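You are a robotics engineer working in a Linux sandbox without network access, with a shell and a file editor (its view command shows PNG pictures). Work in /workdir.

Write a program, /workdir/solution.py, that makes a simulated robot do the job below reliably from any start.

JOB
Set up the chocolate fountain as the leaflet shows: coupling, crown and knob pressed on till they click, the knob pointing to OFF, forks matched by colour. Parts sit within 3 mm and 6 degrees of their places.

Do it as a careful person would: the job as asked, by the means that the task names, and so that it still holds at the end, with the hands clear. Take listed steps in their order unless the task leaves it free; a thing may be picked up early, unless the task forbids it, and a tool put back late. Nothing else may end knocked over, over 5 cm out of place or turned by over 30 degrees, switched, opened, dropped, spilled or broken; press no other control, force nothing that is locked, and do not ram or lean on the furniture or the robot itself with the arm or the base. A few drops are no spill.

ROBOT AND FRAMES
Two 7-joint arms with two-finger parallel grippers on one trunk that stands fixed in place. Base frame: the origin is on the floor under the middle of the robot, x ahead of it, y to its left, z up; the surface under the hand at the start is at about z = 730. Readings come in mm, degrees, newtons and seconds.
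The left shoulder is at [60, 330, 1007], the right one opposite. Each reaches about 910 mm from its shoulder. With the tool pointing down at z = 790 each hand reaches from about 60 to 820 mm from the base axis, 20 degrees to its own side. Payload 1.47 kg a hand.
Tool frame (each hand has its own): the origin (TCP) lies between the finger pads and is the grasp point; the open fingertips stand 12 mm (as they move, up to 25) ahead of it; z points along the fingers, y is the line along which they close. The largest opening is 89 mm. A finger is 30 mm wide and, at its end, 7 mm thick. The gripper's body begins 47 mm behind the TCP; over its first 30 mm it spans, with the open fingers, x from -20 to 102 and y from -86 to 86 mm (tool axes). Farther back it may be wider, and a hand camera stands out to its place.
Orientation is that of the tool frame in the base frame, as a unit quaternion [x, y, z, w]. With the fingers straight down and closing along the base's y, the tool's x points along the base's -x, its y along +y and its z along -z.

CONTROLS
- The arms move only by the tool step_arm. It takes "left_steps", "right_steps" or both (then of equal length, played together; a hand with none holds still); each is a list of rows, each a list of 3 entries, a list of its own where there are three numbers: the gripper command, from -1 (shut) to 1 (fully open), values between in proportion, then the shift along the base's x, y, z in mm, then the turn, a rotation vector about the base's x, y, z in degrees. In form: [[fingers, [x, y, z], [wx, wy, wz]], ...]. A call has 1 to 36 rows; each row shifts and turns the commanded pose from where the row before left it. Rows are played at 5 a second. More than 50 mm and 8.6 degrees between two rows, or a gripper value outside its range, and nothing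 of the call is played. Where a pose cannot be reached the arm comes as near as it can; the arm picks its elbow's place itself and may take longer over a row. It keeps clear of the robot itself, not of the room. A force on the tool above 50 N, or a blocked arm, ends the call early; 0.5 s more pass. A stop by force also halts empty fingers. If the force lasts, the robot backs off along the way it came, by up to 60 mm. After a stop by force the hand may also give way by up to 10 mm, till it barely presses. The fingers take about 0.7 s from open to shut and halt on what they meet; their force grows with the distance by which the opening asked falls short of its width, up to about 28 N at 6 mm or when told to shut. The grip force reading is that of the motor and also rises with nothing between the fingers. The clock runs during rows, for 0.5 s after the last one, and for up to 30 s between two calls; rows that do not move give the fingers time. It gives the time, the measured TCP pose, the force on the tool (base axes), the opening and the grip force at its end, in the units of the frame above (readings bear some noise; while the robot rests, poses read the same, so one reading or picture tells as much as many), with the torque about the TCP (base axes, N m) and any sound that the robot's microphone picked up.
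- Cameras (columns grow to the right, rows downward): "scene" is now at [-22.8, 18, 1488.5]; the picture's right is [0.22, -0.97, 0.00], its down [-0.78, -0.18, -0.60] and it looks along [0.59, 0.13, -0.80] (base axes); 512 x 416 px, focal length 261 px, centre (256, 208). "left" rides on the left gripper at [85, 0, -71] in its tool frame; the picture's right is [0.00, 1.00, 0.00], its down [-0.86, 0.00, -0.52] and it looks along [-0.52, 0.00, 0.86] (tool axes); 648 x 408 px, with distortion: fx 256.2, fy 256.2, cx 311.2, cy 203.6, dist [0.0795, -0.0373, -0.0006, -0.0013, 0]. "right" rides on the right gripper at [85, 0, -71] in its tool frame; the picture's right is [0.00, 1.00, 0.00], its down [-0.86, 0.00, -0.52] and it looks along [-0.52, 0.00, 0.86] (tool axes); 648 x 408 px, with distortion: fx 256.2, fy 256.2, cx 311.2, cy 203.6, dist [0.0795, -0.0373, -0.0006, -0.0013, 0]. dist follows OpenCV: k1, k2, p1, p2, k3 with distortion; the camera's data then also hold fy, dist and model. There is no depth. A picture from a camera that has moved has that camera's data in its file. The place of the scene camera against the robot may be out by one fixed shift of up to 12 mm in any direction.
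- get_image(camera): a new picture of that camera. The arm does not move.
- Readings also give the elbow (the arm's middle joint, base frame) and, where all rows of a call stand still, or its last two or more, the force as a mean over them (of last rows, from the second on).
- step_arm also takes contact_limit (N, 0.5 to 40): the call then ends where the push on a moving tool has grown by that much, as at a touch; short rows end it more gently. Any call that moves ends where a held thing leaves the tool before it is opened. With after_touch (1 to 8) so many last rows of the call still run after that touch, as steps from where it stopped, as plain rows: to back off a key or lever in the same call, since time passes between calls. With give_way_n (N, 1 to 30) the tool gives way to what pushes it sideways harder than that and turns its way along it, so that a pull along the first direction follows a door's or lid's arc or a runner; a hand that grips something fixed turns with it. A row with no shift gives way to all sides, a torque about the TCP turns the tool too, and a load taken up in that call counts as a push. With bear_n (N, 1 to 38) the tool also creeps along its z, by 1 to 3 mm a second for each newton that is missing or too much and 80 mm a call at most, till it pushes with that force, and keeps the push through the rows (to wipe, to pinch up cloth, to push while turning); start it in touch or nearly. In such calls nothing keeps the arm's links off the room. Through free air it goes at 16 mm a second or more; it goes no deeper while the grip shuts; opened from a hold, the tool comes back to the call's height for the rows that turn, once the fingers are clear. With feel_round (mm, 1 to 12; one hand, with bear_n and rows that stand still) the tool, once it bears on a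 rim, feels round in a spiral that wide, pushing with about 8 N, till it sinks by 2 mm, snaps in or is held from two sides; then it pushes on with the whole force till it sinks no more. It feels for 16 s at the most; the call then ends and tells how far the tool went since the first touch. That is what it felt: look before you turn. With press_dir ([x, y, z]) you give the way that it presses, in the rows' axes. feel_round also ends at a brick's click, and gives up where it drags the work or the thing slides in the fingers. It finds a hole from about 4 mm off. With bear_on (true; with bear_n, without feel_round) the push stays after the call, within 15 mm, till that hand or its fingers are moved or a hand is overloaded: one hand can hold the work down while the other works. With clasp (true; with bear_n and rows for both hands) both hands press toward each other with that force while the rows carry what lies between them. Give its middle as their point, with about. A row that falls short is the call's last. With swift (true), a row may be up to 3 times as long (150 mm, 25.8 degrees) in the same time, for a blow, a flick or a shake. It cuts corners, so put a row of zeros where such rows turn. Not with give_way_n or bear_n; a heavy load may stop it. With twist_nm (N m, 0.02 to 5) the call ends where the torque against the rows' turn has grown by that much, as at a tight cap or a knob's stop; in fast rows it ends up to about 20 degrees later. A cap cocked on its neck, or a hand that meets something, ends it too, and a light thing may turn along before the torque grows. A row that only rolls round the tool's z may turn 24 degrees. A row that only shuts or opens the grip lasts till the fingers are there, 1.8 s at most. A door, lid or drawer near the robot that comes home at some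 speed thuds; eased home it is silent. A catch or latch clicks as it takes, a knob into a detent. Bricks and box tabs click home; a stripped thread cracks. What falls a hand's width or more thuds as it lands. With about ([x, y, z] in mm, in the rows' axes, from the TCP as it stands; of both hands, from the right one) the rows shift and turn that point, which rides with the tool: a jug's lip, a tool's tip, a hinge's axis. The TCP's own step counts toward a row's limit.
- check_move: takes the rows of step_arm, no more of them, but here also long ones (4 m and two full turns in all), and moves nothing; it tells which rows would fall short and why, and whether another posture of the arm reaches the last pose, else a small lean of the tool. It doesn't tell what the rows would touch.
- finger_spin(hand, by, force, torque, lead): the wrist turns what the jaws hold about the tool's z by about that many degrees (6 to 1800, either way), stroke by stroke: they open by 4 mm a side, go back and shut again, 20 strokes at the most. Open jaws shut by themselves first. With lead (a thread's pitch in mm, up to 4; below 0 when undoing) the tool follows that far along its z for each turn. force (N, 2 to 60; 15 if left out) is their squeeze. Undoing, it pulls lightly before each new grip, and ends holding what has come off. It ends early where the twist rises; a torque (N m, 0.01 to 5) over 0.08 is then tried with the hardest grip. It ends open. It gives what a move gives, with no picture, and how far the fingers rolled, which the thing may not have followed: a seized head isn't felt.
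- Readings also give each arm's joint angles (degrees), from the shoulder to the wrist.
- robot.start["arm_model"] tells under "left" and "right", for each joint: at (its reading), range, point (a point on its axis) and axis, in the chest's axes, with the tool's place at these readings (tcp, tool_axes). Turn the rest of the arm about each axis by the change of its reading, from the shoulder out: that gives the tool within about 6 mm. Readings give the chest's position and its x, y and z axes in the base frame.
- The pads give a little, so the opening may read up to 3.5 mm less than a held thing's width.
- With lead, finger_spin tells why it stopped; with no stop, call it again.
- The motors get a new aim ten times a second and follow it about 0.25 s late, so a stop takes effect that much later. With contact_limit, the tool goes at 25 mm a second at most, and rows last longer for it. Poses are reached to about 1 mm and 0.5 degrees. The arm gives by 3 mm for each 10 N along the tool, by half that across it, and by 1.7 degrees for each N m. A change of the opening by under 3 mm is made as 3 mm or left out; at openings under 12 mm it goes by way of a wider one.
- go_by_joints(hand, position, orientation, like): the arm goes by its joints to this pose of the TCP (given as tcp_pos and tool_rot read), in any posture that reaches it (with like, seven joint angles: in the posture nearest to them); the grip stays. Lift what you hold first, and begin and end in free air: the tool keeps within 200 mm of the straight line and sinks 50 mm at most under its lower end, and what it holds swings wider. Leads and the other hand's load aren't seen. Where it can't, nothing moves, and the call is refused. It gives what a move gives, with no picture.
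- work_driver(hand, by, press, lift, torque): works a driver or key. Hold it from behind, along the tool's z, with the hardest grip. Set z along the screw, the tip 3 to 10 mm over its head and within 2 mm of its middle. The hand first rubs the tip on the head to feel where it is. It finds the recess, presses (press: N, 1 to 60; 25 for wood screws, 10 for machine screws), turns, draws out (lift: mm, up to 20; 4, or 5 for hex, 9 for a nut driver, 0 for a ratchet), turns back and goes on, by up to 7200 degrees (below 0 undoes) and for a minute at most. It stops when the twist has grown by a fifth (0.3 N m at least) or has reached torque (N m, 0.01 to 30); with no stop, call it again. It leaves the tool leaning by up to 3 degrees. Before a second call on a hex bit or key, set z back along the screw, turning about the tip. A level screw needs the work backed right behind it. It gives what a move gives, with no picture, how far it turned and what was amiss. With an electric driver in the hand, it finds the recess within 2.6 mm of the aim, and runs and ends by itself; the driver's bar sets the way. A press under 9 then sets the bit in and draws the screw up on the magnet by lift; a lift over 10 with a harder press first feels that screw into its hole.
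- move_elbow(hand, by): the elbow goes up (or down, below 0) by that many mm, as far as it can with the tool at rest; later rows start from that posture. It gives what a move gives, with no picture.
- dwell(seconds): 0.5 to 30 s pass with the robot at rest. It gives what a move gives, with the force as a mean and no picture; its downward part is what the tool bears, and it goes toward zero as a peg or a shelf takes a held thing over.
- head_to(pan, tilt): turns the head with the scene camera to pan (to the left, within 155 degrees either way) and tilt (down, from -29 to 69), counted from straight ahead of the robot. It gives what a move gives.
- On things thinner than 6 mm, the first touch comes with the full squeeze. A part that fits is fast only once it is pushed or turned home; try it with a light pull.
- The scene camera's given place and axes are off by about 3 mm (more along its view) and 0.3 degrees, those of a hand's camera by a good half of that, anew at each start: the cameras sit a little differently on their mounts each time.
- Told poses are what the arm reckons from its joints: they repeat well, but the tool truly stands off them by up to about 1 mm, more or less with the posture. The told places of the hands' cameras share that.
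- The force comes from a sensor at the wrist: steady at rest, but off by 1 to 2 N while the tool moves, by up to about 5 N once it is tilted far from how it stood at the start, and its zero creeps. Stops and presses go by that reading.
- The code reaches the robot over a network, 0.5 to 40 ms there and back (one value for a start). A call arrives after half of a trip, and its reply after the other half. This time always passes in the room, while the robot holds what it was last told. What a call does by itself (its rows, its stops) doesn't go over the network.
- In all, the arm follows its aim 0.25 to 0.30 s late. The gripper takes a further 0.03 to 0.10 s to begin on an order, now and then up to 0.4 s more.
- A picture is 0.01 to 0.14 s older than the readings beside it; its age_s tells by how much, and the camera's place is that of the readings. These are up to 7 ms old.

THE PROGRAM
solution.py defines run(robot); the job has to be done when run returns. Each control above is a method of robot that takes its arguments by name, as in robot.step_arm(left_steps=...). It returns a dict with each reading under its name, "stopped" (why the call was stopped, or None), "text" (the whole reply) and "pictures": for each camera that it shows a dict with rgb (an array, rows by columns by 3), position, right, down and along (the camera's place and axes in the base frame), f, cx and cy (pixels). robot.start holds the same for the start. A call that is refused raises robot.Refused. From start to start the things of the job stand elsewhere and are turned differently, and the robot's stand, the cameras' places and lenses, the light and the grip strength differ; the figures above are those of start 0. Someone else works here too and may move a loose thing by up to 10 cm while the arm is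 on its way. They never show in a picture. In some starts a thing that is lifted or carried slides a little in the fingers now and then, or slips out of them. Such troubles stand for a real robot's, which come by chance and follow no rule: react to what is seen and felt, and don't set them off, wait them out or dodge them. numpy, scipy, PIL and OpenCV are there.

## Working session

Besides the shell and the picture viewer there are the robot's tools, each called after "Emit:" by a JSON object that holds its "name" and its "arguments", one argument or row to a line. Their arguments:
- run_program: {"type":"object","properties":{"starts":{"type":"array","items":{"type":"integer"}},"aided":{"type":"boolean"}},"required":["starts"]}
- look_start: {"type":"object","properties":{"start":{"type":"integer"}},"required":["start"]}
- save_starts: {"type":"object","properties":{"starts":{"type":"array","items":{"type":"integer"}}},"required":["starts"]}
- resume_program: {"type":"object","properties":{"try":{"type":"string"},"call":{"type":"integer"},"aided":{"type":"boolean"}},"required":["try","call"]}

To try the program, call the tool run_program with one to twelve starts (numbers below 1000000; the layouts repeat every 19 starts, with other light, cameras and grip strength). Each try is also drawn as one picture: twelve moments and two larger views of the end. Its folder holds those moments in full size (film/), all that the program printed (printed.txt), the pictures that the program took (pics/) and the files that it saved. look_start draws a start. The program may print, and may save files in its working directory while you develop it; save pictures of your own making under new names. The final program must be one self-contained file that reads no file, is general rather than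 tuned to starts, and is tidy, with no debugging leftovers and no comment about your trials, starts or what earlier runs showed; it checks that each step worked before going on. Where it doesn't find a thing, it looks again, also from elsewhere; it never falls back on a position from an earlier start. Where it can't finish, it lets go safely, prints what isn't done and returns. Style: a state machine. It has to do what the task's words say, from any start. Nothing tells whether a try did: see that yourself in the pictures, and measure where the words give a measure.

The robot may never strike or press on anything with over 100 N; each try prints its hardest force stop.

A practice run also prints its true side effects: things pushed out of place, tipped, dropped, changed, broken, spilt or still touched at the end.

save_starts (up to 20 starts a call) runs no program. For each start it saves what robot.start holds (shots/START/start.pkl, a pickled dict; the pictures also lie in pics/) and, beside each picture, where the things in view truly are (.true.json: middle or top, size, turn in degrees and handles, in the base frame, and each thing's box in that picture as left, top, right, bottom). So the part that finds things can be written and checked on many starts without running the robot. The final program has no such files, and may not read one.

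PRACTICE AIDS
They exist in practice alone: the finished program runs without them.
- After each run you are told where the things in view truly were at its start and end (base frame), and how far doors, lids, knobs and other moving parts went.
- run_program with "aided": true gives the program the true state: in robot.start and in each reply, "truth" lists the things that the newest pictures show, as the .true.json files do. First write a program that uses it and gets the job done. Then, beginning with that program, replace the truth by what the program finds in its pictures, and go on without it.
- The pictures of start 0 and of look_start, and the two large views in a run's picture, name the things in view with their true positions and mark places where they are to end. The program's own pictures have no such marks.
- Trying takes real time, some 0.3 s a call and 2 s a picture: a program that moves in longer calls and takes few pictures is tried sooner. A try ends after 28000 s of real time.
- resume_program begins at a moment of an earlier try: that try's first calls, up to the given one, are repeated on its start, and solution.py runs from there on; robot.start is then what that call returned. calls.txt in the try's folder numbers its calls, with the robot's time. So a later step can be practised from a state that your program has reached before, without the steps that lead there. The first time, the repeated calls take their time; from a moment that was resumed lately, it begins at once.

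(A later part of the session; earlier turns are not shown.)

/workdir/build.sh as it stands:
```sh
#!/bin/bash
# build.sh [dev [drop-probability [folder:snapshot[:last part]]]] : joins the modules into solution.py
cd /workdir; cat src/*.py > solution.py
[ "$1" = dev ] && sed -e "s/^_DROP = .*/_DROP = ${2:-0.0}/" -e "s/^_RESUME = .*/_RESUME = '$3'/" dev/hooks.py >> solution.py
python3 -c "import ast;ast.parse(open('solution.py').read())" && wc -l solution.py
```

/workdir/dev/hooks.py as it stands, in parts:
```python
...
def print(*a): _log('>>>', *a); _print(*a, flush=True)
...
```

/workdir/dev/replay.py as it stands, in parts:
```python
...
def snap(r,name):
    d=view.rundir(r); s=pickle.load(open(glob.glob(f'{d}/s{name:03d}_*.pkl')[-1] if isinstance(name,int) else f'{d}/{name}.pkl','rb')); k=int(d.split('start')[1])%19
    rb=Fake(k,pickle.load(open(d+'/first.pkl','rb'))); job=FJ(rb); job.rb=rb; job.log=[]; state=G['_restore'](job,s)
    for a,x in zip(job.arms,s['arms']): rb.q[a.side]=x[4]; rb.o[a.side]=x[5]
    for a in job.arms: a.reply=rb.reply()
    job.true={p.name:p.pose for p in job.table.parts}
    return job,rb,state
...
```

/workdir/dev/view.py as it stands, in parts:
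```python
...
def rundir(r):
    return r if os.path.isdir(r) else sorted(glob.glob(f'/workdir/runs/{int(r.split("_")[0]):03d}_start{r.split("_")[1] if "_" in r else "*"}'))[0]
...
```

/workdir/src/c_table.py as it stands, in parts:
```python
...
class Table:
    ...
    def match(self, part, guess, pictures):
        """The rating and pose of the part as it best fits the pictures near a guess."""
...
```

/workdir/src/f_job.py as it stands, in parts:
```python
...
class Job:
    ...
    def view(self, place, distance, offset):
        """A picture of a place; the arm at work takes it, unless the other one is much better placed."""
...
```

Emit:
{"name": "resume_program", "arguments": {
  "try": "017_start203",
  "call": 323,
  "aided": true
}}

```text
start 203: the program ran to its end; ended at 688 s after 63 calls; force stops 0; side effects: none; picture: runs/020_start203/film.png
truly, at the start (base frame, mm): fountain base middle [571.0, 73.0, 766.0], turned -93.0 degrees; fountain basin middle [612.0, 340.0, 759.0], turned -90.0 degrees; fountain auger middle [600.0, -340.0, 796.0], turned -90.0 degrees; fountain tower middle [652.0, -436.0, 793.0], turned -119.0 degrees; large tier middle [685.0, -190.0, 753.0], turned -90.0 degrees; middle tier middle [552.0, -180.0, 753.0], turned -90.0 degrees; small tier middle [517.0, -425.0, 743.0], turned 145.0 degrees; cup of raspberries middle [646.0, 487.0, 761.0], turned 43.0 degrees; cup of marshmallows middle [415.0, 434.0, 751.0], turned -47.0 degrees; fondue fork middle [729.0, 342.0, 801.0], turned -90.0 degrees; fondue fork middle [729.0, 454.0, 801.0], turned -90.0 degrees; fondue fork middle [729.0, 286.0, 801.0], turned -90.0 degrees; fondue fork middle [729.0, 398.0, 801.0], turned -90.0 degrees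; drive coupling middle [459.0, -168.0, 750.0], turned -91.0 degrees; fountain crown middle [512.0, -309.0, 749.0], turned 0.0 degrees; control knob middle [429.0, -212.0, 739.0], turned -68.0 degrees
truly, at the end (base frame, mm): fountain base middle [571.0, 73.0, 766.0], turned -93.0 degrees; fountain basin middle [593.0, 72.0, 809.0], turned -92.0 degrees; fountain auger middle [593.0, 72.0, 860.0], turned -93.0 degrees; fountain tower middle [594.0, 72.0, 857.0], turned -108.0 degrees; large tier middle [594.0, 72.0, 840.0], turned -77.0 degrees; middle tier middle [594.0, 73.0, 868.0], turned -96.0 degrees; small tier middle [593.0, 73.0, 896.0], turned 142.0 degrees; cup of raspberries middle [646.0, 487.0, 761.0], turned 43.0 degrees; cup of marshmallows middle [415.0, 434.0, 751.0], turned -47.0 degrees; fondue fork middle [729.0, 342.0, 801.0], turned -90.0 degrees; fondue fork middle [729.0, 454.0, 801.0], turned -90.0 degrees; fondue fork middle [729.0, 286.0, 801.0], turned -90.0 degrees; fondue fork middle [729.0, 398.0, 801.0], turned -90.0 degrees; fountain crown middle [594.0, 72.0, 921.0], turned -19.0 degrees; control knob middle [500.0, 77.0, 759.0], turned -93.0 degrees; basin board middle [600.0, 370.0, 755.0], turned -90.0 degrees
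Not done: raspberries, marshmallows, green fork, blue fork, yellow fork, red fork
END robot 688s real 831s calls 386 pics 18
```

```bash
cd /workdir; cat runs/020_start203/log.txt | sed -e "s/j\[[^]]*\]//" -e "s/stopped in row \([0-9]*\) (.* hand): TOUCH/T\1/" -e "s/'contact_limit'://" | tr -s ' '| cut -c1-150 | grep -v "check_move"
```

```text
drops {}
SEARCH crown [#323 p0 0s real 651s]
 search crown 0.50 [ 529.9 -126.5 749.4] t180.0 err[-0.1 0.5 0.4] tt180 4s
 [ 529.9 -126.5 749.4] t180.0 err[-0.1 0.5 0.4] tt180
FIND crown [#331 p4 578s real 665s]
 search crown 0.52 [ 530.1 -126.6 749.9] t180.0 err[0.1 0.4 0.9] tt180 3s
 recognise crown 0.52 [ 530.1 -126.6 749.9] t180.0 err[0.1 0.4 0.9] tt180 3s
 [ 530.1 -126.6 749.9] t180.0 err[0.1 0.4 0.9] tt180 plan left c12.8 lean-52 az-39>91 short0.0 RELAY to [486. 339. 762.4] t90
PICK crown [#339 p8 588s real 696s]
 #347 620s step l { 6} p[ 523.8 -122.3 767. ] F[-0.5 -0.5 0.3] o56.9 
 [ 529.6 -127.2 750.2] t179.7 err[-0.4 -0.2 1.2] tt180 open 44.5 held [-8.7 0. 16.3] [-45.1 0.1 35.4]
PUT_DOWN crown [#349 p9 623s real 727s]
 #353 637s step l { 4} p[486.1 347.3 769.7] F[ 0.6 -0.8 0.3] o44.5 ['T16']
FIND crown [#355 p9 639s real 750s]
 search crown 0.52 [466.9 329.8 763. ] t92.0 err[ 0.9 0.8 -0. ] tt90 1s
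 recognise crown 0.52 [466.9 329.8 763. ] t92.0 err[ 0.9 0.8 -0. ] tt90 2s
 [466.9 329.8 763. ] t92.0 err[ 0.9 0.8 -0. ] tt90 plan left c4.0 lean60 az-90>-32 short0.0
PICK crown [#363 p13 648s real 765s]
 #368 659s step l { 6} p[466.2 309.4 774. ] F[-0.6 1.8 -0.4] o56.6 
 [466.6 327.3 763.4] t91.4 err[ 0.6 -1.7 0.4] tt90 open 43.7 held [-9.8 -0. 18.2] [ 49.7 0. -28.6]
CARRY crown [#370 p14 662s real 781s]
 aim held [-9.4 -0.1 18.9] [ 48.9 0. -29.9] [554. 97.1 954.5] t1.6 err[-1. 0.1 1.5] tt1 base[593.2 71.1 730.8] -3.3 err[-0.3 -0.7]
 aim held [-9.1 -0.2 19.2] [ 48.5 0. -30.6] [593.5 71.2 954.5] t0.8 err[-0.5 0.2 1.5] tt0 base[593.7 70.8 730.6] -3.2 err[ 0.2 -0.9]
SEAT crown [#374 p16 669s real 794s]
 #376 674s step l { 4.0} p[583.9 77.2 945.8] F[-0.1 0.3 0. ] o43.7 ['T16']
 left 6.8
 left 6.8
 aim held [-9. -0.2 19.3] [ 48.2 -0. -31. ] [594. 71.2 933.5] t0.8 err[-0. 0.2 2.5] tt1 base[593.7 70.9 730.7] -3.2 err[ 0.3 -0.8]
 #380 678s step l { 8.0} p[584.4 77.5 940.9] F[0.8 0.1 0.5] o43.7 ['heard: snap', 'T11']
CHECK crown [#382 p17 681s real 821s]
 on_seat 0.57 off[ 0.2 1. -0.4] t0.3
 goal [594. 71. 921.2] t0.0 err[ 0. -1. 0.2] tt0 clicked True State.DONE [([912.0, 930.0], -19.0)]
>>> Not done: raspberries, marshmallows, green fork, blue fork, yellow fork, red fork
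>>> END robot 688s real 831s calls 386 pics 18
```

```bash
cd /workdir; awk '/INJECTED DROP of middle/{f=1} f' runs/015_start10/log.txt | grep -v "step" | cut -c1-150 | head -14;  awk '/INJECTED DROP of rasp/{f=1} f' runs/015_start11/log.txt | grep -v "step" | cut -c1-150 | head -8; grep -h "err.*tt" runs/01[57]*/log.txt | grep "recognise" | grep -v "tt[0-5] " | awk '{print $2,$3,$(NF-1)}' | sed 's/ 0\.[0-9]*//' | sort | uniq -c | sort -k2 | awk '{printf "%s; ", $0}' | tr -s ' '
```

```text
   INJECTED DROP of middle tier at [480.7  -3.6 926.2]
>>> middle tier: injected drop
SEARCH middle tier [#282 p72 488s real 1244s]
   search middle tier 0.49 [396.5 -17.1 747.6] t170.1 err[-0.5 -0.1  0.6] tt170 6s
   [396.5 -17.1 747.6] t170.1 err[-0.5 -0.1  0.6] tt170
FIND middle tier [#292 p76 497s real 1265s]
   search middle tier 0.46 [396.7 -17.1 747.4] t170.5 err[-0.3 -0.1  0.4] tt170 3s
   recognise middle tier 0.46 [396.7 -17.1 747.4] t170.5 err[-0.3 -0.1  0.4] tt170 3s
>>> middle tier: no grasp leads to its place
FIND middle tier [#301 p80 513s real 1293s]
   search middle tier 0.49 [396.8 -17.  747.9] t170.2 err[-0.2 -0.   0.9] tt170 3s
   recognise middle tier 0.49 [396.8 -17.  747.9] t170.2 err[-0.2 -0.   0.9] tt170 3s
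>>> middle tier: no grasp leads to its place
FIND middle tier [#314 p84 540s real 1332s]
   INJECTED DROP of raspberries at [379.4 458.3 989.4]
>>> raspberries: injected drop
SEARCH raspberries [#371 p91 639s real 1500s]
   search raspberries 0.06 [521.2 567.6 778.2] t33.6 err[ 9053.2 -7421.4 60775.2] tt82 1s
   None
SURVEY raspberries [#379 p95 647s real 1515s]
   search raspberries 0.11 [665.3 827.4 756.2] t86.4 err[ 9197.3 -7161.6 60753.2] tt82 6s
   search raspberries 0.13 [519.8  86.4 876.7] t55.9 err[ 9051.8 -7902.6 60873.7] tt82 6s
 1 auger tt90; 1 basin tt19; 2 blue fork tt88; 2 blue fork tt98; 1 coupling tt117; 1 coupling tt51; 1 coupling tt85; 5 coupling tt86; 13 coupling tt90; 1 crown tt180; 1 crown tt76; 1 green fork tt108; 1 green fork tt86; 8 green fork tt88; 2 knob tt25; 1 knob tt28; 73 marshmallows tt15; 1 marshmallows tt16; 2 marshmallows tt26; 2 marshmallows tt80; 8 middle tier tt170; 1 small tier tt11; 4 small tier tt9; 1 tower tt95; 8 tower tt96; 19 yellow fork tt88; 2 yellow fork tt97; 
```

```bash
cd /workdir/runs; python3 - <<'E'
import glob,re,numpy as np
for f in sorted(glob.glob('01[2-7]_*/log.txt')):
    sv={};o=[]
    for l in open(f):
        if not sv and '; coupling' in l:
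            for m in re.finditer(r'([a-z ]+?) \[(.*?)\] t',l): sv[m[1].strip()]=np.array(m[2].split(),float)
        m=re.match(r'\s+recognise (.*?) (\d\.\d+) \[(.*?)\]',l)
        if m and m[1] in sv:
            d=np.linalg.norm(np.array(m[3].split(),float)-sv.pop(m[1]))
            if d>10: o.append(f'{m[1]} {d:.0f} ({m[2]})')
            sv['x']=0
        if 'has moved' in l: o.append(l.strip())
    if o: print(f[:-8],o)
E
```

```text
013_start7 ['>>> coupling: it has moved']
015_start10 ['middle tier 30 (0.56)']
016_start24 ['marshmallows 73 (0.70)']
017_start200 ['>>> marshmallows: it has moved', '>>> marshmallows: it has moved']
017_start202 ['>>> coupling: it has moved']
```

```bash
cd /workdir; ./build.sh dev 0.2; cp -r src tmp/src_v7; du -sh runs; df -h . | tail -1
```

```text
2263 solution.py
3.9G	runs
/dev/vda        252G  5.3G   76G   7% /
```

Emit:
{"name": "run_program", "arguments": {
  "starts": [209,210,211,212,213,214,215],
  "aided": true
}}

```text
start 209: the program ran to its end; ended at 2244 s after 1296 calls; force stops 0; side effects: fo mallows broken; picture: runs/021_start209/film.png
truly, at the start (base frame, mm): fountain base middle [556.0, 160.0, 766.0], turned -95.0 degrees; fountain basin middle [562.0, 440.0, 759.0], turned -90.0 degrees; fountain auger middle [550.0, -240.0, 796.0], turned -90.0 degrees; fountain tower middle [671.0, -303.0, 793.0], turned -28.0 degrees; large tier middle [635.0, -90.0, 753.0], turned -90.0 degrees; middle tier middle [502.0, -80.0, 753.0], turned -90.0 degrees; small tier middle [399.0, -293.0, 749.0], turned -69.0 degrees; cup of raspberries middle [425.0, 610.0, 758.0], turned -101.0 degrees; cup of marshmallows middle [373.0, 352.0, 756.0], turned -120.0 degrees; fondue fork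 middle [679.0, 442.0, 801.0], turned -90.0 degrees; fondue fork middle [679.0, 554.0, 801.0], turned -90.0 degrees; fondue fork middle [679.0, 386.0, 801.0], turned -90.0 degrees; fondue fork middle [679.0, 498.0, 801.0], turned -90.0 degrees; drive coupling middle [357.0, -70.0, 740.0], turned 91.0 degrees; fountain crown middle [518.0, -183.0, 749.0], turned -161.0 degrees; control knob middle [439.0, -167.0, 749.0], turned 81.0 degrees
truly, at the end (base frame, mm): fountain base middle [562.0, 161.0, 766.0], turned -97.0 degrees; fountain basin middle [585.0, 158.0, 809.0], turned -97.0 degrees; large tier middle [585.0, 158.0, 840.0], turned -100.0 degrees; middle tier middle [585.0, 158.0, 868.0], turned -97.0 degrees; small tier middle [586.0, 158.0, 896.0], turned -62.0 degrees; cup of raspberries middle [537.0, 280.0, 760.0], turned 117.0 degrees; cup of marshmallows middle [-8583.0, 9063.0, -59998.0], turned -53.0 degrees; fountain crown middle [585.0, 158.0, 921.0], turned -169.0 degrees; control knob middle [492.0, 170.0, 759.0], turned -97.0 degrees; basin board middle [550.0, 470.0, 755.0], turned -90.0 degrees; jar of coconut middle [455.0, -750.0, 763.0], turned -96.0 degrees; box of cocoa middle [570.0, -745.0, 761.0], turned -96.0 degrees
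knob: injected drop
auger: injected drop
large tier: injected drop
marshmallows: injected drop
marshmallows: the grip is not as wide as the part
marshmallows: it has moved
marshmallows: it has moved
marshmallows: the grip is not as wide as the part
marshmallows: the grip is not as wide as the part
marshmallows: the grip is not as wide as the part
marshmallows: the grip is not as wide as the part
marshmallows: it has moved
marshmallows: the grip is not as wide as the part
marshmallows: the grip is not as wide as the part
marshmallows: the grip is not as wide as the part
marshmallows: the grip is not as wide as the part
marshmallows: it has moved
Not done: marshmallows, green fork, blue fork, yellow fork, red fork
END robot 2244s real 3829s calls 1296 pics 402

start 210: the program ran to its end; ended at 848 s after 491 calls; force stops 0; side effects: none; picture: runs/021_start210/film.png
truly, at the start (base frame, mm): fountain base middle [506.0, 112.0, 766.0], turned -84.0 degrees; fountain basin middle [562.0, 390.0, 759.0], turned -90.0 degrees; fountain auger middle [550.0, -290.0, 796.0], turned -90.0 degrees; fountain tower middle [713.0, -356.0, 793.0], turned 96.0 degrees; large tier middle [635.0, -140.0, 753.0], turned -90.0 degrees; middle tier middle [502.0, -130.0, 753.0], turned -90.0 degrees; small tier middle [426.0, -258.0, 753.0], turned -18.0 degrees; cup of raspberries middle [427.0, 515.0, 761.0], turned 14.0 degrees; cup of marshmallows middle [654.0, 568.0, 756.0], turned -98.0 degrees; fondue fork middle [679.0, 392.0, 801.0], turned -90.0 degrees; fondue fork middle [679.0, 504.0, 801.0], turned -90.0 degrees; fondue fork middle [679.0, 336.0, 801.0], turned -90.0 degrees; fondue fork middle [679.0, 448.0, 801.0], turned -90.0 degrees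; drive coupling middle [358.0, -32.0, 740.0], turned -114.0 degrees; fountain crown middle [538.0, -215.0, 749.0], turned -90.0 degrees; control knob middle [357.0, -158.0, 739.0], turned 164.0 degrees
truly, at the end (base frame, mm): fountain base middle [506.0, 112.0, 766.0], turned -84.0 degrees; fountain basin middle [530.0, 114.0, 809.0], turned -84.0 degrees; fountain auger middle [530.0, 114.0, 860.0], turned -84.0 degrees; fountain tower middle [530.0, 115.0, 857.0], turned 101.0 degrees; large tier middle [529.0, 115.0, 840.0], turned -84.0 degrees; middle tier middle [530.0, 114.0, 868.0], turned -84.0 degrees; small tier middle [530.0, 114.0, 896.0], turned -27.0 degrees; cup of raspberries middle [455.0, 220.0, 760.0], turned -10.0 degrees; cup of marshmallows middle [480.0, -6.0, 760.0], turned -60.0 degrees; fondue fork middle [524.0, 244.0, 811.0], turned -88.0 degrees; fondue fork middle [567.0, 214.0, 810.0], turned -99.0 degrees; fondue fork middle [588.0, 23.0, 810.0], turned -84.0 degrees; fondue fork middle [557.0, -15.0, 811.0], turned -99.0 degrees; fountain crown middle [530.0, 115.0, 921.0], turned -82.0 degrees; control knob middle [436.0, 104.0, 759.0], turned -83.0 degrees; basin board middle [550.0, 420.0, 755.0], turned -90.0 degrees
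coupling: injected drop
crown: injected drop
red fork: injected drop
The fountain is set up.
END robot 848s real 1680s calls 491 pics 124

start 211: the program ran to its end; ended at 1018 s after 590 calls; force stops 0; side effects: none; picture: runs/021_start211/film.png
truly, at the start (base frame, mm): fountain base middle [620.0, 120.0, 766.0], turned -86.0 degrees; fountain basin middle [612.0, 390.0, 759.0], turned -90.0 degrees; fountain auger middle [591.0, -288.0, 796.0], turned -89.0 degrees; fountain tower middle [793.0, -305.0, 793.0], turned 36.0 degrees; large tier middle [675.0, -137.0, 753.0], turned -89.0 degrees; middle tier middle [542.0, -129.0, 753.0], turned -89.0 degrees; small tier middle [428.0, -327.0, 749.0], turned -160.0 degrees; cup of raspberries middle [551.0, 582.0, 751.0], turned 27.0 degrees; cup of marshmallows middle [431.0, 313.0, 758.0], turned -163.0 degrees; fondue fork middle [729.0, 392.0, 801.0], turned -90.0 degrees; fondue fork middle [729.0, 504.0, 801.0], turned -90.0 degrees; fondue fork middle [729.0, 336.0, 801.0], turned -90.0 degrees; fondue fork middle [729.0, 448.0, 801.0], turned -90.0 degrees; drive coupling middle [442.0, 24.0, 740.0], turned -78.0 degrees; fountain crown middle [578.0, -213.0, 749.0], turned -89.0 degrees; control knob middle [419.0, -178.0, 739.0], turned 104.0 degrees
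truly, at the end (base frame, mm): fountain base middle [620.0, 120.0, 766.0], turned -86.0 degrees; fountain basin middle [643.0, 120.0, 809.0], turned -86.0 degrees; fountain auger middle [643.0, 121.0, 860.0], turned -85.0 degrees; fountain tower middle [643.0, 121.0, 857.0], turned 42.0 degrees; large tier middle [643.0, 121.0, 840.0], turned -87.0 degrees; middle tier middle [643.0, 122.0, 868.0], turned -84.0 degrees; small tier middle [642.0, 121.0, 896.0], turned -53.0 degrees; cup of raspberries middle [573.0, 230.0, 760.0], turned 13.0 degrees; cup of marshmallows middle [589.0, 4.0, 760.0], turned -160.0 degrees; fondue fork middle [647.0, 252.0, 810.0], turned -85.0 degrees; fondue fork middle [687.0, 219.0, 811.0], turned -101.0 degrees; fondue fork middle [701.0, 28.0, 811.0], turned -86.0 degrees; fondue fork middle [661.0, -8.0, 811.0], turned -86.0 degrees; fountain crown middle [643.0, 121.0, 921.0], turned 79.0 degrees; control knob middle [550.0, 115.0, 759.0], turned -85.0 degrees; basin board middle [599.0, 421.0, 755.0], turned -90.0 degrees
large tier: injected drop
small tier: injected drop
small tier: it doesn't sit at its place
crown: injected drop
raspberries: injected drop
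The fountain is set up.
END robot 1018s real 1958s calls 590 pics 151

start 212: the program ran to its end; ended at 1132 s after 610 calls; force stops 0; side effects: none; picture: runs/021_start212/film.png
truly, at the start (base frame, mm): fountain base middle [576.0, 59.0, 766.0], turned -94.0 degrees; fountain basin middle [563.0, 358.0, 759.0], turned -90.0 degrees; fountain auger middle [550.0, -340.0, 796.0], turned -90.0 degrees; fountain tower middle [369.0, -368.0, 793.0], turned 53.0 degrees; large tier middle [635.0, -190.0, 753.0], turned -90.0 degrees; middle tier middle [502.0, -180.0, 753.0], turned -90.0 degrees; small tier middle [564.0, -430.0, 743.0], turned 130.0 degrees; cup of raspberries middle [456.0, 490.0, 761.0], turned -24.0 degrees; cup of marshmallows middle [367.0, 328.0, 751.0], turned -84.0 degrees; fondue fork middle [680.0, 359.0, 801.0], turned -90.0 degrees; fondue fork middle [681.0, 471.0, 801.0], turned -90.0 degrees; fondue fork middle [680.0, 303.0, 801.0], turned -90.0 degrees; fondue fork middle [680.0, 415.0, 801.0], turned -90.0 degrees; drive coupling middle [347.0, -156.0, 740.0], turned 180.0 degrees; fountain crown middle [582.0, -289.0, 749.0], turned -101.0 degrees; control knob middle [350.0, -246.0, 739.0], turned 129.0 degrees
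truly, at the end (base frame, mm): fountain base middle [576.0, 59.0, 766.0], turned -94.0 degrees; fountain basin middle [599.0, 57.0, 809.0], turned -93.0 degrees; large tier middle [600.0, 58.0, 840.0], turned -78.0 degrees; middle tier middle [599.0, 59.0, 868.0], turned -93.0 degrees; small tier middle [600.0, 58.0, 896.0], turned 127.0 degrees; cup of raspberries middle [544.0, 175.0, 760.0], turned -28.0 degrees; cup of marshmallows middle [530.0, -52.0, 760.0], turned -88.0 degrees; fondue fork middle [619.0, 219.0, 750.0], turned -63.0 degrees; fondue fork middle [657.0, 150.0, 811.0], turned -109.0 degrees; fondue fork middle [644.0, -40.0, 811.0], turned -94.0 degrees; fondue fork middle [600.0, -74.0, 811.0], turned -93.0 degrees; fountain crown middle [599.0, 58.0, 921.0], turned -104.0 degrees; control knob middle [506.0, 64.0, 759.0], turned -93.0 degrees; basin board middle [551.0, 388.0, 755.0], turned -90.0 degrees; tier board middle [550.0, -245.0, 741.0], turned -90.0 degrees
basin: injected drop
red fork: injected drop
red fork: no grasp leads to its place
red fork: no grasp leads to its place
red fork: no grasp leads to its place
red fork: no grasp leads to its place
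red fork: no grasp leads to its place
red fork: no grasp leads to its place
red fork: no grasp leads to its place
red fork: no grasp leads to its place
red fork: no grasp leads to its place
red fork: no grasp leads to its place
red fork: no grasp leads to its place
red fork: no grasp leads to its place
red fork: no grasp leads to its place
Not done: red fork
END robot 1132s real 2207s calls 610 pics 171

start 213: the program ran to its end; ended at 1033 s after 576 calls; force stops 0; side effects: none; picture: runs/021_start213/film.png
truly, at the start (base frame, mm): fountain base middle [462.0, 158.0, 766.0], turned -87.0 degrees; fountain basin middle [512.0, 440.0, 759.0], turned -90.0 degrees; fountain auger middle [500.0, -240.0, 796.0], turned -90.0 degrees; fountain tower middle [422.0, -309.0, 793.0], turned -17.0 degrees; large tier middle [585.0, -90.0, 753.0], turned -90.0 degrees; middle tier middle [452.0, -80.0, 753.0], turned -90.0 degrees; small tier middle [392.0, -218.0, 753.0], turned -177.0 degrees; cup of raspberries middle [527.0, 636.0, 751.0], turned -106.0 degrees; cup of marshmallows middle [333.0, 541.0, 759.0], turned -51.0 degrees; fondue fork middle [629.0, 442.0, 801.0], turned -90.0 degrees; fondue fork middle [629.0, 554.0, 801.0], turned -90.0 degrees; fondue fork middle [629.0, 386.0, 801.0], turned -90.0 degrees; fondue fork middle [629.0, 498.0, 801.0], turned -90.0 degrees; drive coupling middle [323.0, -38.0, 740.0], turned -81.0 degrees; fountain crown middle [488.0, -165.0, 749.0], turned -90.0 degrees; control knob middle [337.0, -133.0, 745.0], turned 60.0 degrees
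truly, at the end (base frame, mm): fountain base middle [462.0, 158.0, 766.0], turned -87.0 degrees; fountain basin middle [485.0, 160.0, 809.0], turned -102.0 degrees; fountain auger middle [484.0, 160.0, 860.0], turned -87.0 degrees; fountain tower middle [485.0, 160.0, 857.0], turned -13.0 degrees; large tier middle [485.0, 160.0, 840.0], turned -45.0 degrees; middle tier middle [486.0, 160.0, 868.0], turned -85.0 degrees; small tier middle [486.0, 160.0, 896.0], turned -170.0 degrees; cup of raspberries middle [417.0, 270.0, 760.0], turned 151.0 degrees; cup of marshmallows middle [430.0, 43.0, 760.0], turned -151.0 degrees; fondue fork middle [491.0, 289.0, 811.0], turned -87.0 degrees; fondue fork middle [531.0, 257.0, 810.0], turned -102.0 degrees; fondue fork middle [537.0, 66.0, 810.0], turned -87.0 degrees; fondue fork middle [505.0, 31.0, 811.0], turned -86.0 degrees; fountain crown middle [485.0, 160.0, 921.0], turned -87.0 degrees; control knob middle [392.0, 155.0, 759.0], turned -87.0 degrees; basin board middle [500.0, 470.0, 755.0], turned -90.0 degrees
large tier: injected drop
middle tier: injected drop
small tier: injected drop
raspberries: injected drop
The fountain is set up.
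END robot 1033s real 2010s calls 576 pics 145

start 214: the program ran to its end; ended at 2401 s after 1434 calls; force stops 0; side effects: fo large on the floor; picture: runs/021_start214/film.png
truly, at the start (base frame, mm): fountain base middle [645.0, 54.0, 766.0], turned -91.0 degrees; fountain basin middle [606.0, 321.0, 759.0], turned 87.0 degrees; fountain auger middle [650.0, -340.0, 796.0], turned -90.0 degrees; fountain tower middle [720.0, -333.0, 802.0], turned 93.0 degrees; large tier middle [735.0, -190.0, 753.0], turned -90.0 degrees; middle tier middle [602.0, -180.0, 753.0], turned -90.0 degrees; small tier middle [508.0, -399.0, 749.0], turned -180.0 degrees; cup of raspberries middle [472.0, 483.0, 756.0], turned -30.0 degrees; cup of marshmallows middle [584.0, 482.0, 761.0], turned 68.0 degrees; fondue fork middle [779.0, 354.0, 801.0], turned -90.0 degrees; fondue fork middle [779.0, 298.0, 801.0], turned -90.0 degrees; drive coupling middle [466.0, -170.0, 740.0], turned 150.0 degrees; fountain crown middle [638.0, -265.0, 749.0], turned -90.0 degrees; control knob middle [520.0, -199.0, 749.0], turned -54.0 degrees; tier board middle [650.0, -245.0, 741.0], turned -90.0 degrees
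truly, at the end (base frame, mm): fountain base middle [645.0, 54.0, 766.0], turned -91.0 degrees; fountain basin middle [669.0, 54.0, 809.0], turned 85.0 degrees; fountain auger middle [667.0, 54.0, 860.0], turned -91.0 degrees; fountain tower middle [668.0, 54.0, 857.0], turned 91.0 degrees; large tier middle [356.0, -127.0, 13.0], turned -119.0 degrees; middle tier middle [602.0, -180.0, 753.0], turned -90.0 degrees; small tier middle [508.0, -399.0, 749.0], turned -180.0 degrees; cup of raspberries middle [472.0, 483.0, 756.0], turned -30.0 degrees; cup of marshmallows middle [584.0, 482.0, 761.0], turned 68.0 degrees; fondue fork middle [779.0, 354.0, 801.0], turned -90.0 degrees; fondue fork middle [779.0, 298.0, 801.0], turned -90.0 degrees; fondue fork middle [778.0, 410.0, 801.0], turned -90.0 degrees; fountain crown middle [638.0, -265.0, 749.0], turned -90.0 degrees; control knob middle [575.0, 55.0, 759.0], turned -91.0 degrees; basin board middle [649.0, 381.0, 755.0], turned -89.0 degrees; tier board middle [650.0, -245.0, 741.0], turned -90.0 degrees
basin: injected drop
tower: stopped in row 5 (right hand): the held thing left the tool; the commanded pose is now the measured one
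large tier: injected drop
solution.py:902: RuntimeWarning: divide by zero encountered in divide
  rim, along, face = np.split((q[:, :2] / q[:, 2:]).transpose(0, 2, 1), [count, 2 * count], axis=1)
large tier: it isn't where it was
large tier: it isn't where it was
large tier: the grip is not as wide as the part
large tier: no grasp leads to its place
large tier: no grasp leads to its place
large tier: no grasp leads to its place
large tier: no grasp leads to its place
large tier: the grip is not as wide as the part
large tier: no grasp leads to its place
large tier: no grasp leads to its place
large tier: no grasp leads to its place
large tier: no grasp leads to its place
large tier: no grasp leads to its place
Not done: large tier, middle tier, small tier, crown, raspberries, marshmallows, green fork, blue fork, yellow fork, red fork
END robot 2401s real 3934s calls 1434 pics 438

start 215: the program ran to its end; ended at 850 s after 504 calls; force stops 0; side effects: none; picture: runs/021_start215/film.png
truly, at the start (base frame, mm): fountain base middle [572.0, 63.0, 766.0], turned -90.0 degrees; fountain basin middle [513.0, 417.0, 759.0], turned -179.0 degrees; fountain auger middle [550.0, -340.0, 796.0], turned -90.0 degrees; fountain tower middle [748.0, -348.0, 793.0], turned -43.0 degrees; large tier middle [635.0, -190.0, 753.0], turned -90.0 degrees; middle tier middle [502.0, -180.0, 753.0], turned -90.0 degrees; small tier middle [398.0, -370.0, 749.0], turned 167.0 degrees; cup of raspberries middle [646.0, 527.0, 751.0], turned 167.0 degrees; cup of marshmallows middle [372.0, 331.0, 756.0], turned 117.0 degrees; fondue fork middle [679.0, 342.0, 801.0], turned -90.0 degrees; fondue fork middle [679.0, 454.0, 801.0], turned -90.0 degrees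; fondue fork middle [679.0, 286.0, 801.0], turned -90.0 degrees; fondue fork middle [679.0, 398.0, 801.0], turned -90.0 degrees; drive coupling middle [420.0, -170.0, 750.0], turned -3.0 degrees; fountain crown middle [538.0, -265.0, 749.0], turned -90.0 degrees; control knob middle [415.0, -250.0, 749.0], turned 114.0 degrees
truly, at the end (base frame, mm): fountain base middle [572.0, 63.0, 766.0], turned -90.0 degrees; fountain basin middle [594.0, 62.0, 809.0], turned 180.0 degrees; fountain auger middle [594.0, 61.0, 861.0], turned -88.0 degrees; fountain tower middle [594.0, 61.0, 857.0], turned -47.0 degrees; large tier middle [594.0, 61.0, 840.0], turned -94.0 degrees; middle tier middle [594.0, 62.0, 868.0], turned -97.0 degrees; small tier middle [594.0, 62.0, 896.0], turned 150.0 degrees; cup of raspberries middle [534.0, 176.0, 760.0], turned 166.0 degrees; cup of marshmallows middle [532.0, -51.0, 760.0], turned 102.0 degrees; fondue fork middle [608.0, 192.0, 811.0], turned -90.0 degrees; fondue fork middle [643.0, 158.0, 811.0], turned -125.0 degrees; fondue fork middle [644.0, -34.0, 810.0], turned -93.0 degrees; fondue fork middle [595.0, -65.0, 810.0], turned -91.0 degrees; fountain crown middle [594.0, 61.0, 921.0], turned -93.0 degrees; control knob middle [501.0, 63.0, 759.0], turned -91.0 degrees; basin board middle [550.0, 370.0, 755.0], turned -90.0 degrees
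knob: injected drop
basin: injected drop
middle tier: injected drop
blue fork: injected drop
yellow fork: injected drop
The fountain is set up.
END robot 850s real 1709s calls 504 pics 130
```

```bash
cd /workdir/runs; grep -H "INJECTED DROP" 021*/log.txt | sed 's/\/log.txt: *INJECTED DROP of//' | cut -c10-80 | tr '\n' ';'; echo; for x in "209 marsh" "214 large" "212 red"; do set -- $x; echo == $x; grep -B6 -A8 "INJECTED DROP of $2" 021_start$1/log.txt | sed -e "s/j\[[^]]*\]//" | tr -s ' ' | cut -c1-170; done
```

```text
209 knob at [ 439.1 -166.7  769.6];209 auger at [ 550.7 -239.8  779.7];209 large tier at [568.9  17.1 917.2];209 marshmallows at [405.5 270.1 807.3];210 coupling at [344.  -28.2 754.8];210 crown at [ 529.6 -162.   799. ];210 red fork at [682.7 391.9 751.5];211 large tier at [ 674.4 -136.7  805.3];211 small tier at [619.6  81.5 944.7];211 crown at [596.5  67.1 923.1];211 raspberries at [551.1 581.5 773.4];212 basin at [561.2 344.7 772.2];212 red fork at [629.3 260.2 817. ];213 large tier at [490.9  25.1 919.5];213 middle tier at [447.   -8.  836.5];213 small tier at [ 397.8 -159.2  932.5];213 raspberries at [422.  343.9 776.5];214 basin at [584.3 174.1 814.8];214 large tier at [588.5  33.1 945.2];215 knob at [ 420.5 -221.8  797.6];215 basin at [594.7  62.4 843.6];215 middle tier at [519.  -65.9 866.4];215 blue fork at [683.1 398.  760.7];215 yellow fork at [684.1 454.  802.3];
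== 209 marsh
 [374.4 352.7 753.6] t14.6 err[ 1.4 0.7 -2.4] tt15 plan right c3.2 lean30 az84>70 short0.0
PICK marshmallows [#395 p104 712s real 1462s]
 check_move every row is in reach
 #400 721s step r {'contact_limit': 6} p[368. 350.9 778.1] F[-0.3 -1.1 0.4] o66.8 
 [374.1 352.8 753.5] t14.9 err[ 1.1 0.8 -2.5] tt15 open 54.9 held [-11.1 -0. 22.9] [ 28.5 0. -49.7]
CARRY marshmallows [#402 p105 724s real 1476s]
 INJECTED DROP of marshmallows at [405.5 270.1 807.3]
 #406 729s step r p[404.3 243.8 850.9] F[-0.4 -0.7 0.1] o0.0 ['heard: crash']
>>> marshmallows: injected drop
SEARCH marshmallows [#407 p105 730s real 1486s]
 search marshmallows 0.30 [517.5 97.7 846.6] t89.6 err[ 9100.5 -8965.3 60844.6] tt85 3s
 [517.5 97.7 846.6] t89.6 err[ 9100.5 -8965.3 60844.6] tt85
FIND marshmallows [#415 p109 738s real 1502s]
 search marshmallows 0.27 [493.6 93.7 774.1] t88.9 err[ 9076.6 -8969.3 60772.1] tt85 2s
 search marshmallows 0.41 [549. 129.8 945.5] t59.0 err[ 9132. -8933.2 60943.5] tt85 2s
== 214 large
PICK large tier [#243 p62 438s real 969s]
 check_move every row is in reach
 #248 444s step r {'contact_limit': 6} p[ 727.5 -192.9 781.9] F[-0.1 0.3 0. ] o64.7 
 [ 734.5 -190. 753.7] t0.1 err[-0.5 0. 0.7] tt0 open 52.0 held [-18.7 -0. 23.5] [ 45.2 0. -35.2]
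CARRY large tier [#250 p63 447s real 981s]
 aim held [-18. 0.2 24.5] [ 45.1 0.1 -35.3] [588.4 33.1 958.2] t0.4 err[ 0.4 -0.9 1.2] tt0 base[667.5 52.6 731. ] -1.0 err[-0. -1.]
 INJECTED DROP of large tier at [588.5 33.1 945.2]
 #255 456s step r p[600.1 36.3 987.7] F[ 0.2 -0.1 -0.2] o0.0 ['heard: thud']
>>> large tier: injected drop
SEARCH large tier [#256 p64 457s real 997s]
 search large tier 0.26 [788.9 39.8 859.5] t86.4 err[432.9 166.8 846.5] tt180 5s
 [788.9 39.8 859.5] t86.4 err[432.9 166.8 846.5] tt180
FIND large tier [#268 p68 468s real 1019s]
 search large tier 0.10 [769. 45.5 842.3] t75.1 err[413. 172.5 829.3] tt180 2s
 search large tier 0.29 [675.9 17.8 943.7] t44.0 err[319.9 144.8 930.7] tt180 2s
== 212 red
 [681.8 359.3 801.1] t4.1 err[ 1.8 -0.7 0.1] tt3 plan left c0.4 lean30 az-0>-4 short0.0
PICK red fork [#459 p114 795s real 1621s]
 check_move every row is in reach
 #464 802s step l {'contact_limit': 6} p[673.4 359.1 843.8] F[ 0.3 -0.3 -0.1] o23.9 
 [681.5 358.8 801.2] t4.4 err[ 1.5 -1.2 0.2] tt3 open 12.5 held [-17.3 0. 39.6] [ 28.7 0.4 -49.6]
CARRY red fork [#466 p115 806s real 1634s]
 INJECTED DROP of red fork at [629.3 260.2 817. ]
>>> red fork: injected drop
SEARCH red fork [#470 p115 811s real 1646s]
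 search red fork 0.53 [619. 217.4 750.4] t70.0 err[ 0. -1.6 0.4] tt73 3s
 [619. 217.4 750.4] t70.0 err[ 0. -1.6 0.4] tt73
FIND red fork [#478 p119 817s real 1662s]
 search red fork 0.57 [620. 217.8 755.4] t88.0 err[ 1. -1.2 5.4] tt73 3s
 recognise red fork 0.57 [620. 217.8 755.4] t88.0 err[ 1. -1.2 5.4] tt73 4s
>>> red fork: no grasp leads to its place
```

```bash
cd /workdir/dev; python3 - <<'E'
from replay import *
for r,c in (('021_209',None),('021_214',None),('021_212',None),('017_200',None),('015_11',None)):
    d=view.rundir(r); fs=sorted(glob.glob(d+'/s*_pick.pkl'))
    if not fs: continue
    job,rb,st=snap(r,os.path.basename(fs[0])[:-4]); t=job.table
    xs=[t.grid[np.flatnonzero(t.top[:,j])[0],j,0] if t.top[:,j].any() else 0 for j in range(100,350,25)]
    print(r,'base',t.base.p,'front edge',xs)
E
```

```text
021_209 base [579.4  158.01 730.24] front edge [np.float64(338.0), np.float64(338.0), np.float64(338.0), np.float64(338.0), np.float64(338.0), np.float64(338.0), np.float64(338.0), np.float64(338.0), np.float64(338.0), np.float64(338.0)]
021_214 base [668.28  53.29 729.96] front edge [np.float64(434.0), np.float64(434.0), np.float64(434.0), np.float64(434.0), np.float64(438.0), np.float64(438.0), np.float64(438.0), np.float64(438.0), np.float64(438.0), np.float64(438.0)]
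021_212 base [600.01  58.08 729.53] front edge [np.float64(338.0), np.float64(338.0), np.float64(338.0), np.float64(338.0), np.float64(338.0), np.float64(338.0), np.float64(338.0), np.float64(338.0), np.float64(338.0), np.float64(338.0)]
017_200 base [545.81  56.11 730.72] front edge [np.float64(334.0), np.float64(334.0), np.float64(334.0), np.float64(334.0), np.float64(338.0), np.float64(338.0), np.float64(338.0), np.float64(338.0), np.float64(338.0), np.float64(338.0)]
```

```bash
cd /workdir/dev; python3 view.py 021_209 p 3 106 107 108 109 017_200:$(ls ../runs/017_start200/p*marshm_search.pkl | head -1 | sed 's/.*\/p\([0-9]*\)_.*/\1/') 017_200:$(ls ../runs/017_start200/p*marshm_search.pkl | sed -n 3p | sed 's/.*\/p\([0-9]*\)_.*/\1/'); grep -n "#40[3-7] " ../runs/021_start209/moves.txt | cut -c1-150
```

```text
284:   #403 725s step r  p[368.1 351.3 850.6] F[-0.3 -1.2 -0.7] o54.9 j[36, 52, 41, 83, -73, 32, 33] 
285:   #404 727s step r  p[396.3 268.5 850.2] F[-0.1 -1.3 -0.5] o54.9 j[22, 44, 44, 100, -72, 24, 33] 
286:   #405 728s step r  p[404.2 243.8 850.9] F[-0.3 -0.8  0.2] o62.6 j[17, 42, 45, 104, -71, 21, 32] 
287:   #406 729s step r  p[404.3 243.8 850.9] F[-0.4 -0.7  0.1] o0.0 j[17, 42, 45, 104, -71, 21, 32] ['heard: crash']
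288:   #407 730s step r  p[404.5 243.4 891.1] F[ 0.1 -0.7  0.3] o0.0 j[14, 38, 50, 105, -64, 24, 26] 
```

View /workdir/tmp/a.png

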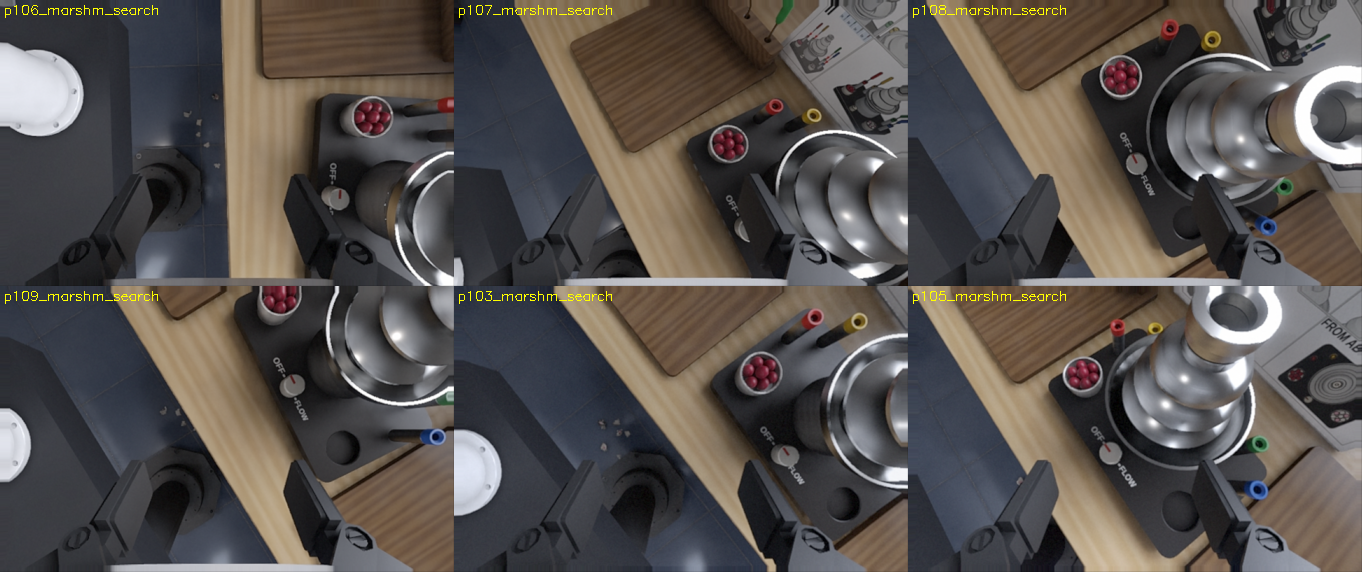

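```bash
cd /workdir/dev; python3 view.py 021_212 p 2 120 121 122 123; grep -A70 "INJECTED DROP of red" ../runs/021_start212/log.txt | grep recognise | cut -c1-100 | head -8
```

```text
   recognise red fork 0.57 [620.  217.8 755.4] t88.0 err[ 1.  -1.2  5.4] tt73 4s
   recognise red fork 0.55 [619.9 218.1 755.4] t88.0 err[ 0.9 -0.9  5.4] tt73 3s
   recognise red fork 0.57 [619.8 218.  755.3] t88.0 err[ 0.8 -1.   5.3] tt73 3s
   recognise red fork 0.55 [619.8 218.  755.4] t88.0 err[ 0.8 -1.   5.4] tt73 3s
   recognise red fork 0.54 [619.7 218.  755.4] t88.0 err[ 0.7 -1.   5.4] tt73 3s
   recognise red fork 0.55 [619.9 217.8 755.4] t88.0 err[ 0.9 -1.2  5.4] tt73 3s
   recognise red fork 0.54 [619.4 217.5 752.3] t73.0 err[ 0.4 -1.5  2.3] tt73 3s
   recognise red fork 0.55 [619.5 217.4 752.2] t75.8 err[ 0.5 -1.6  2.2] tt73 3s
```

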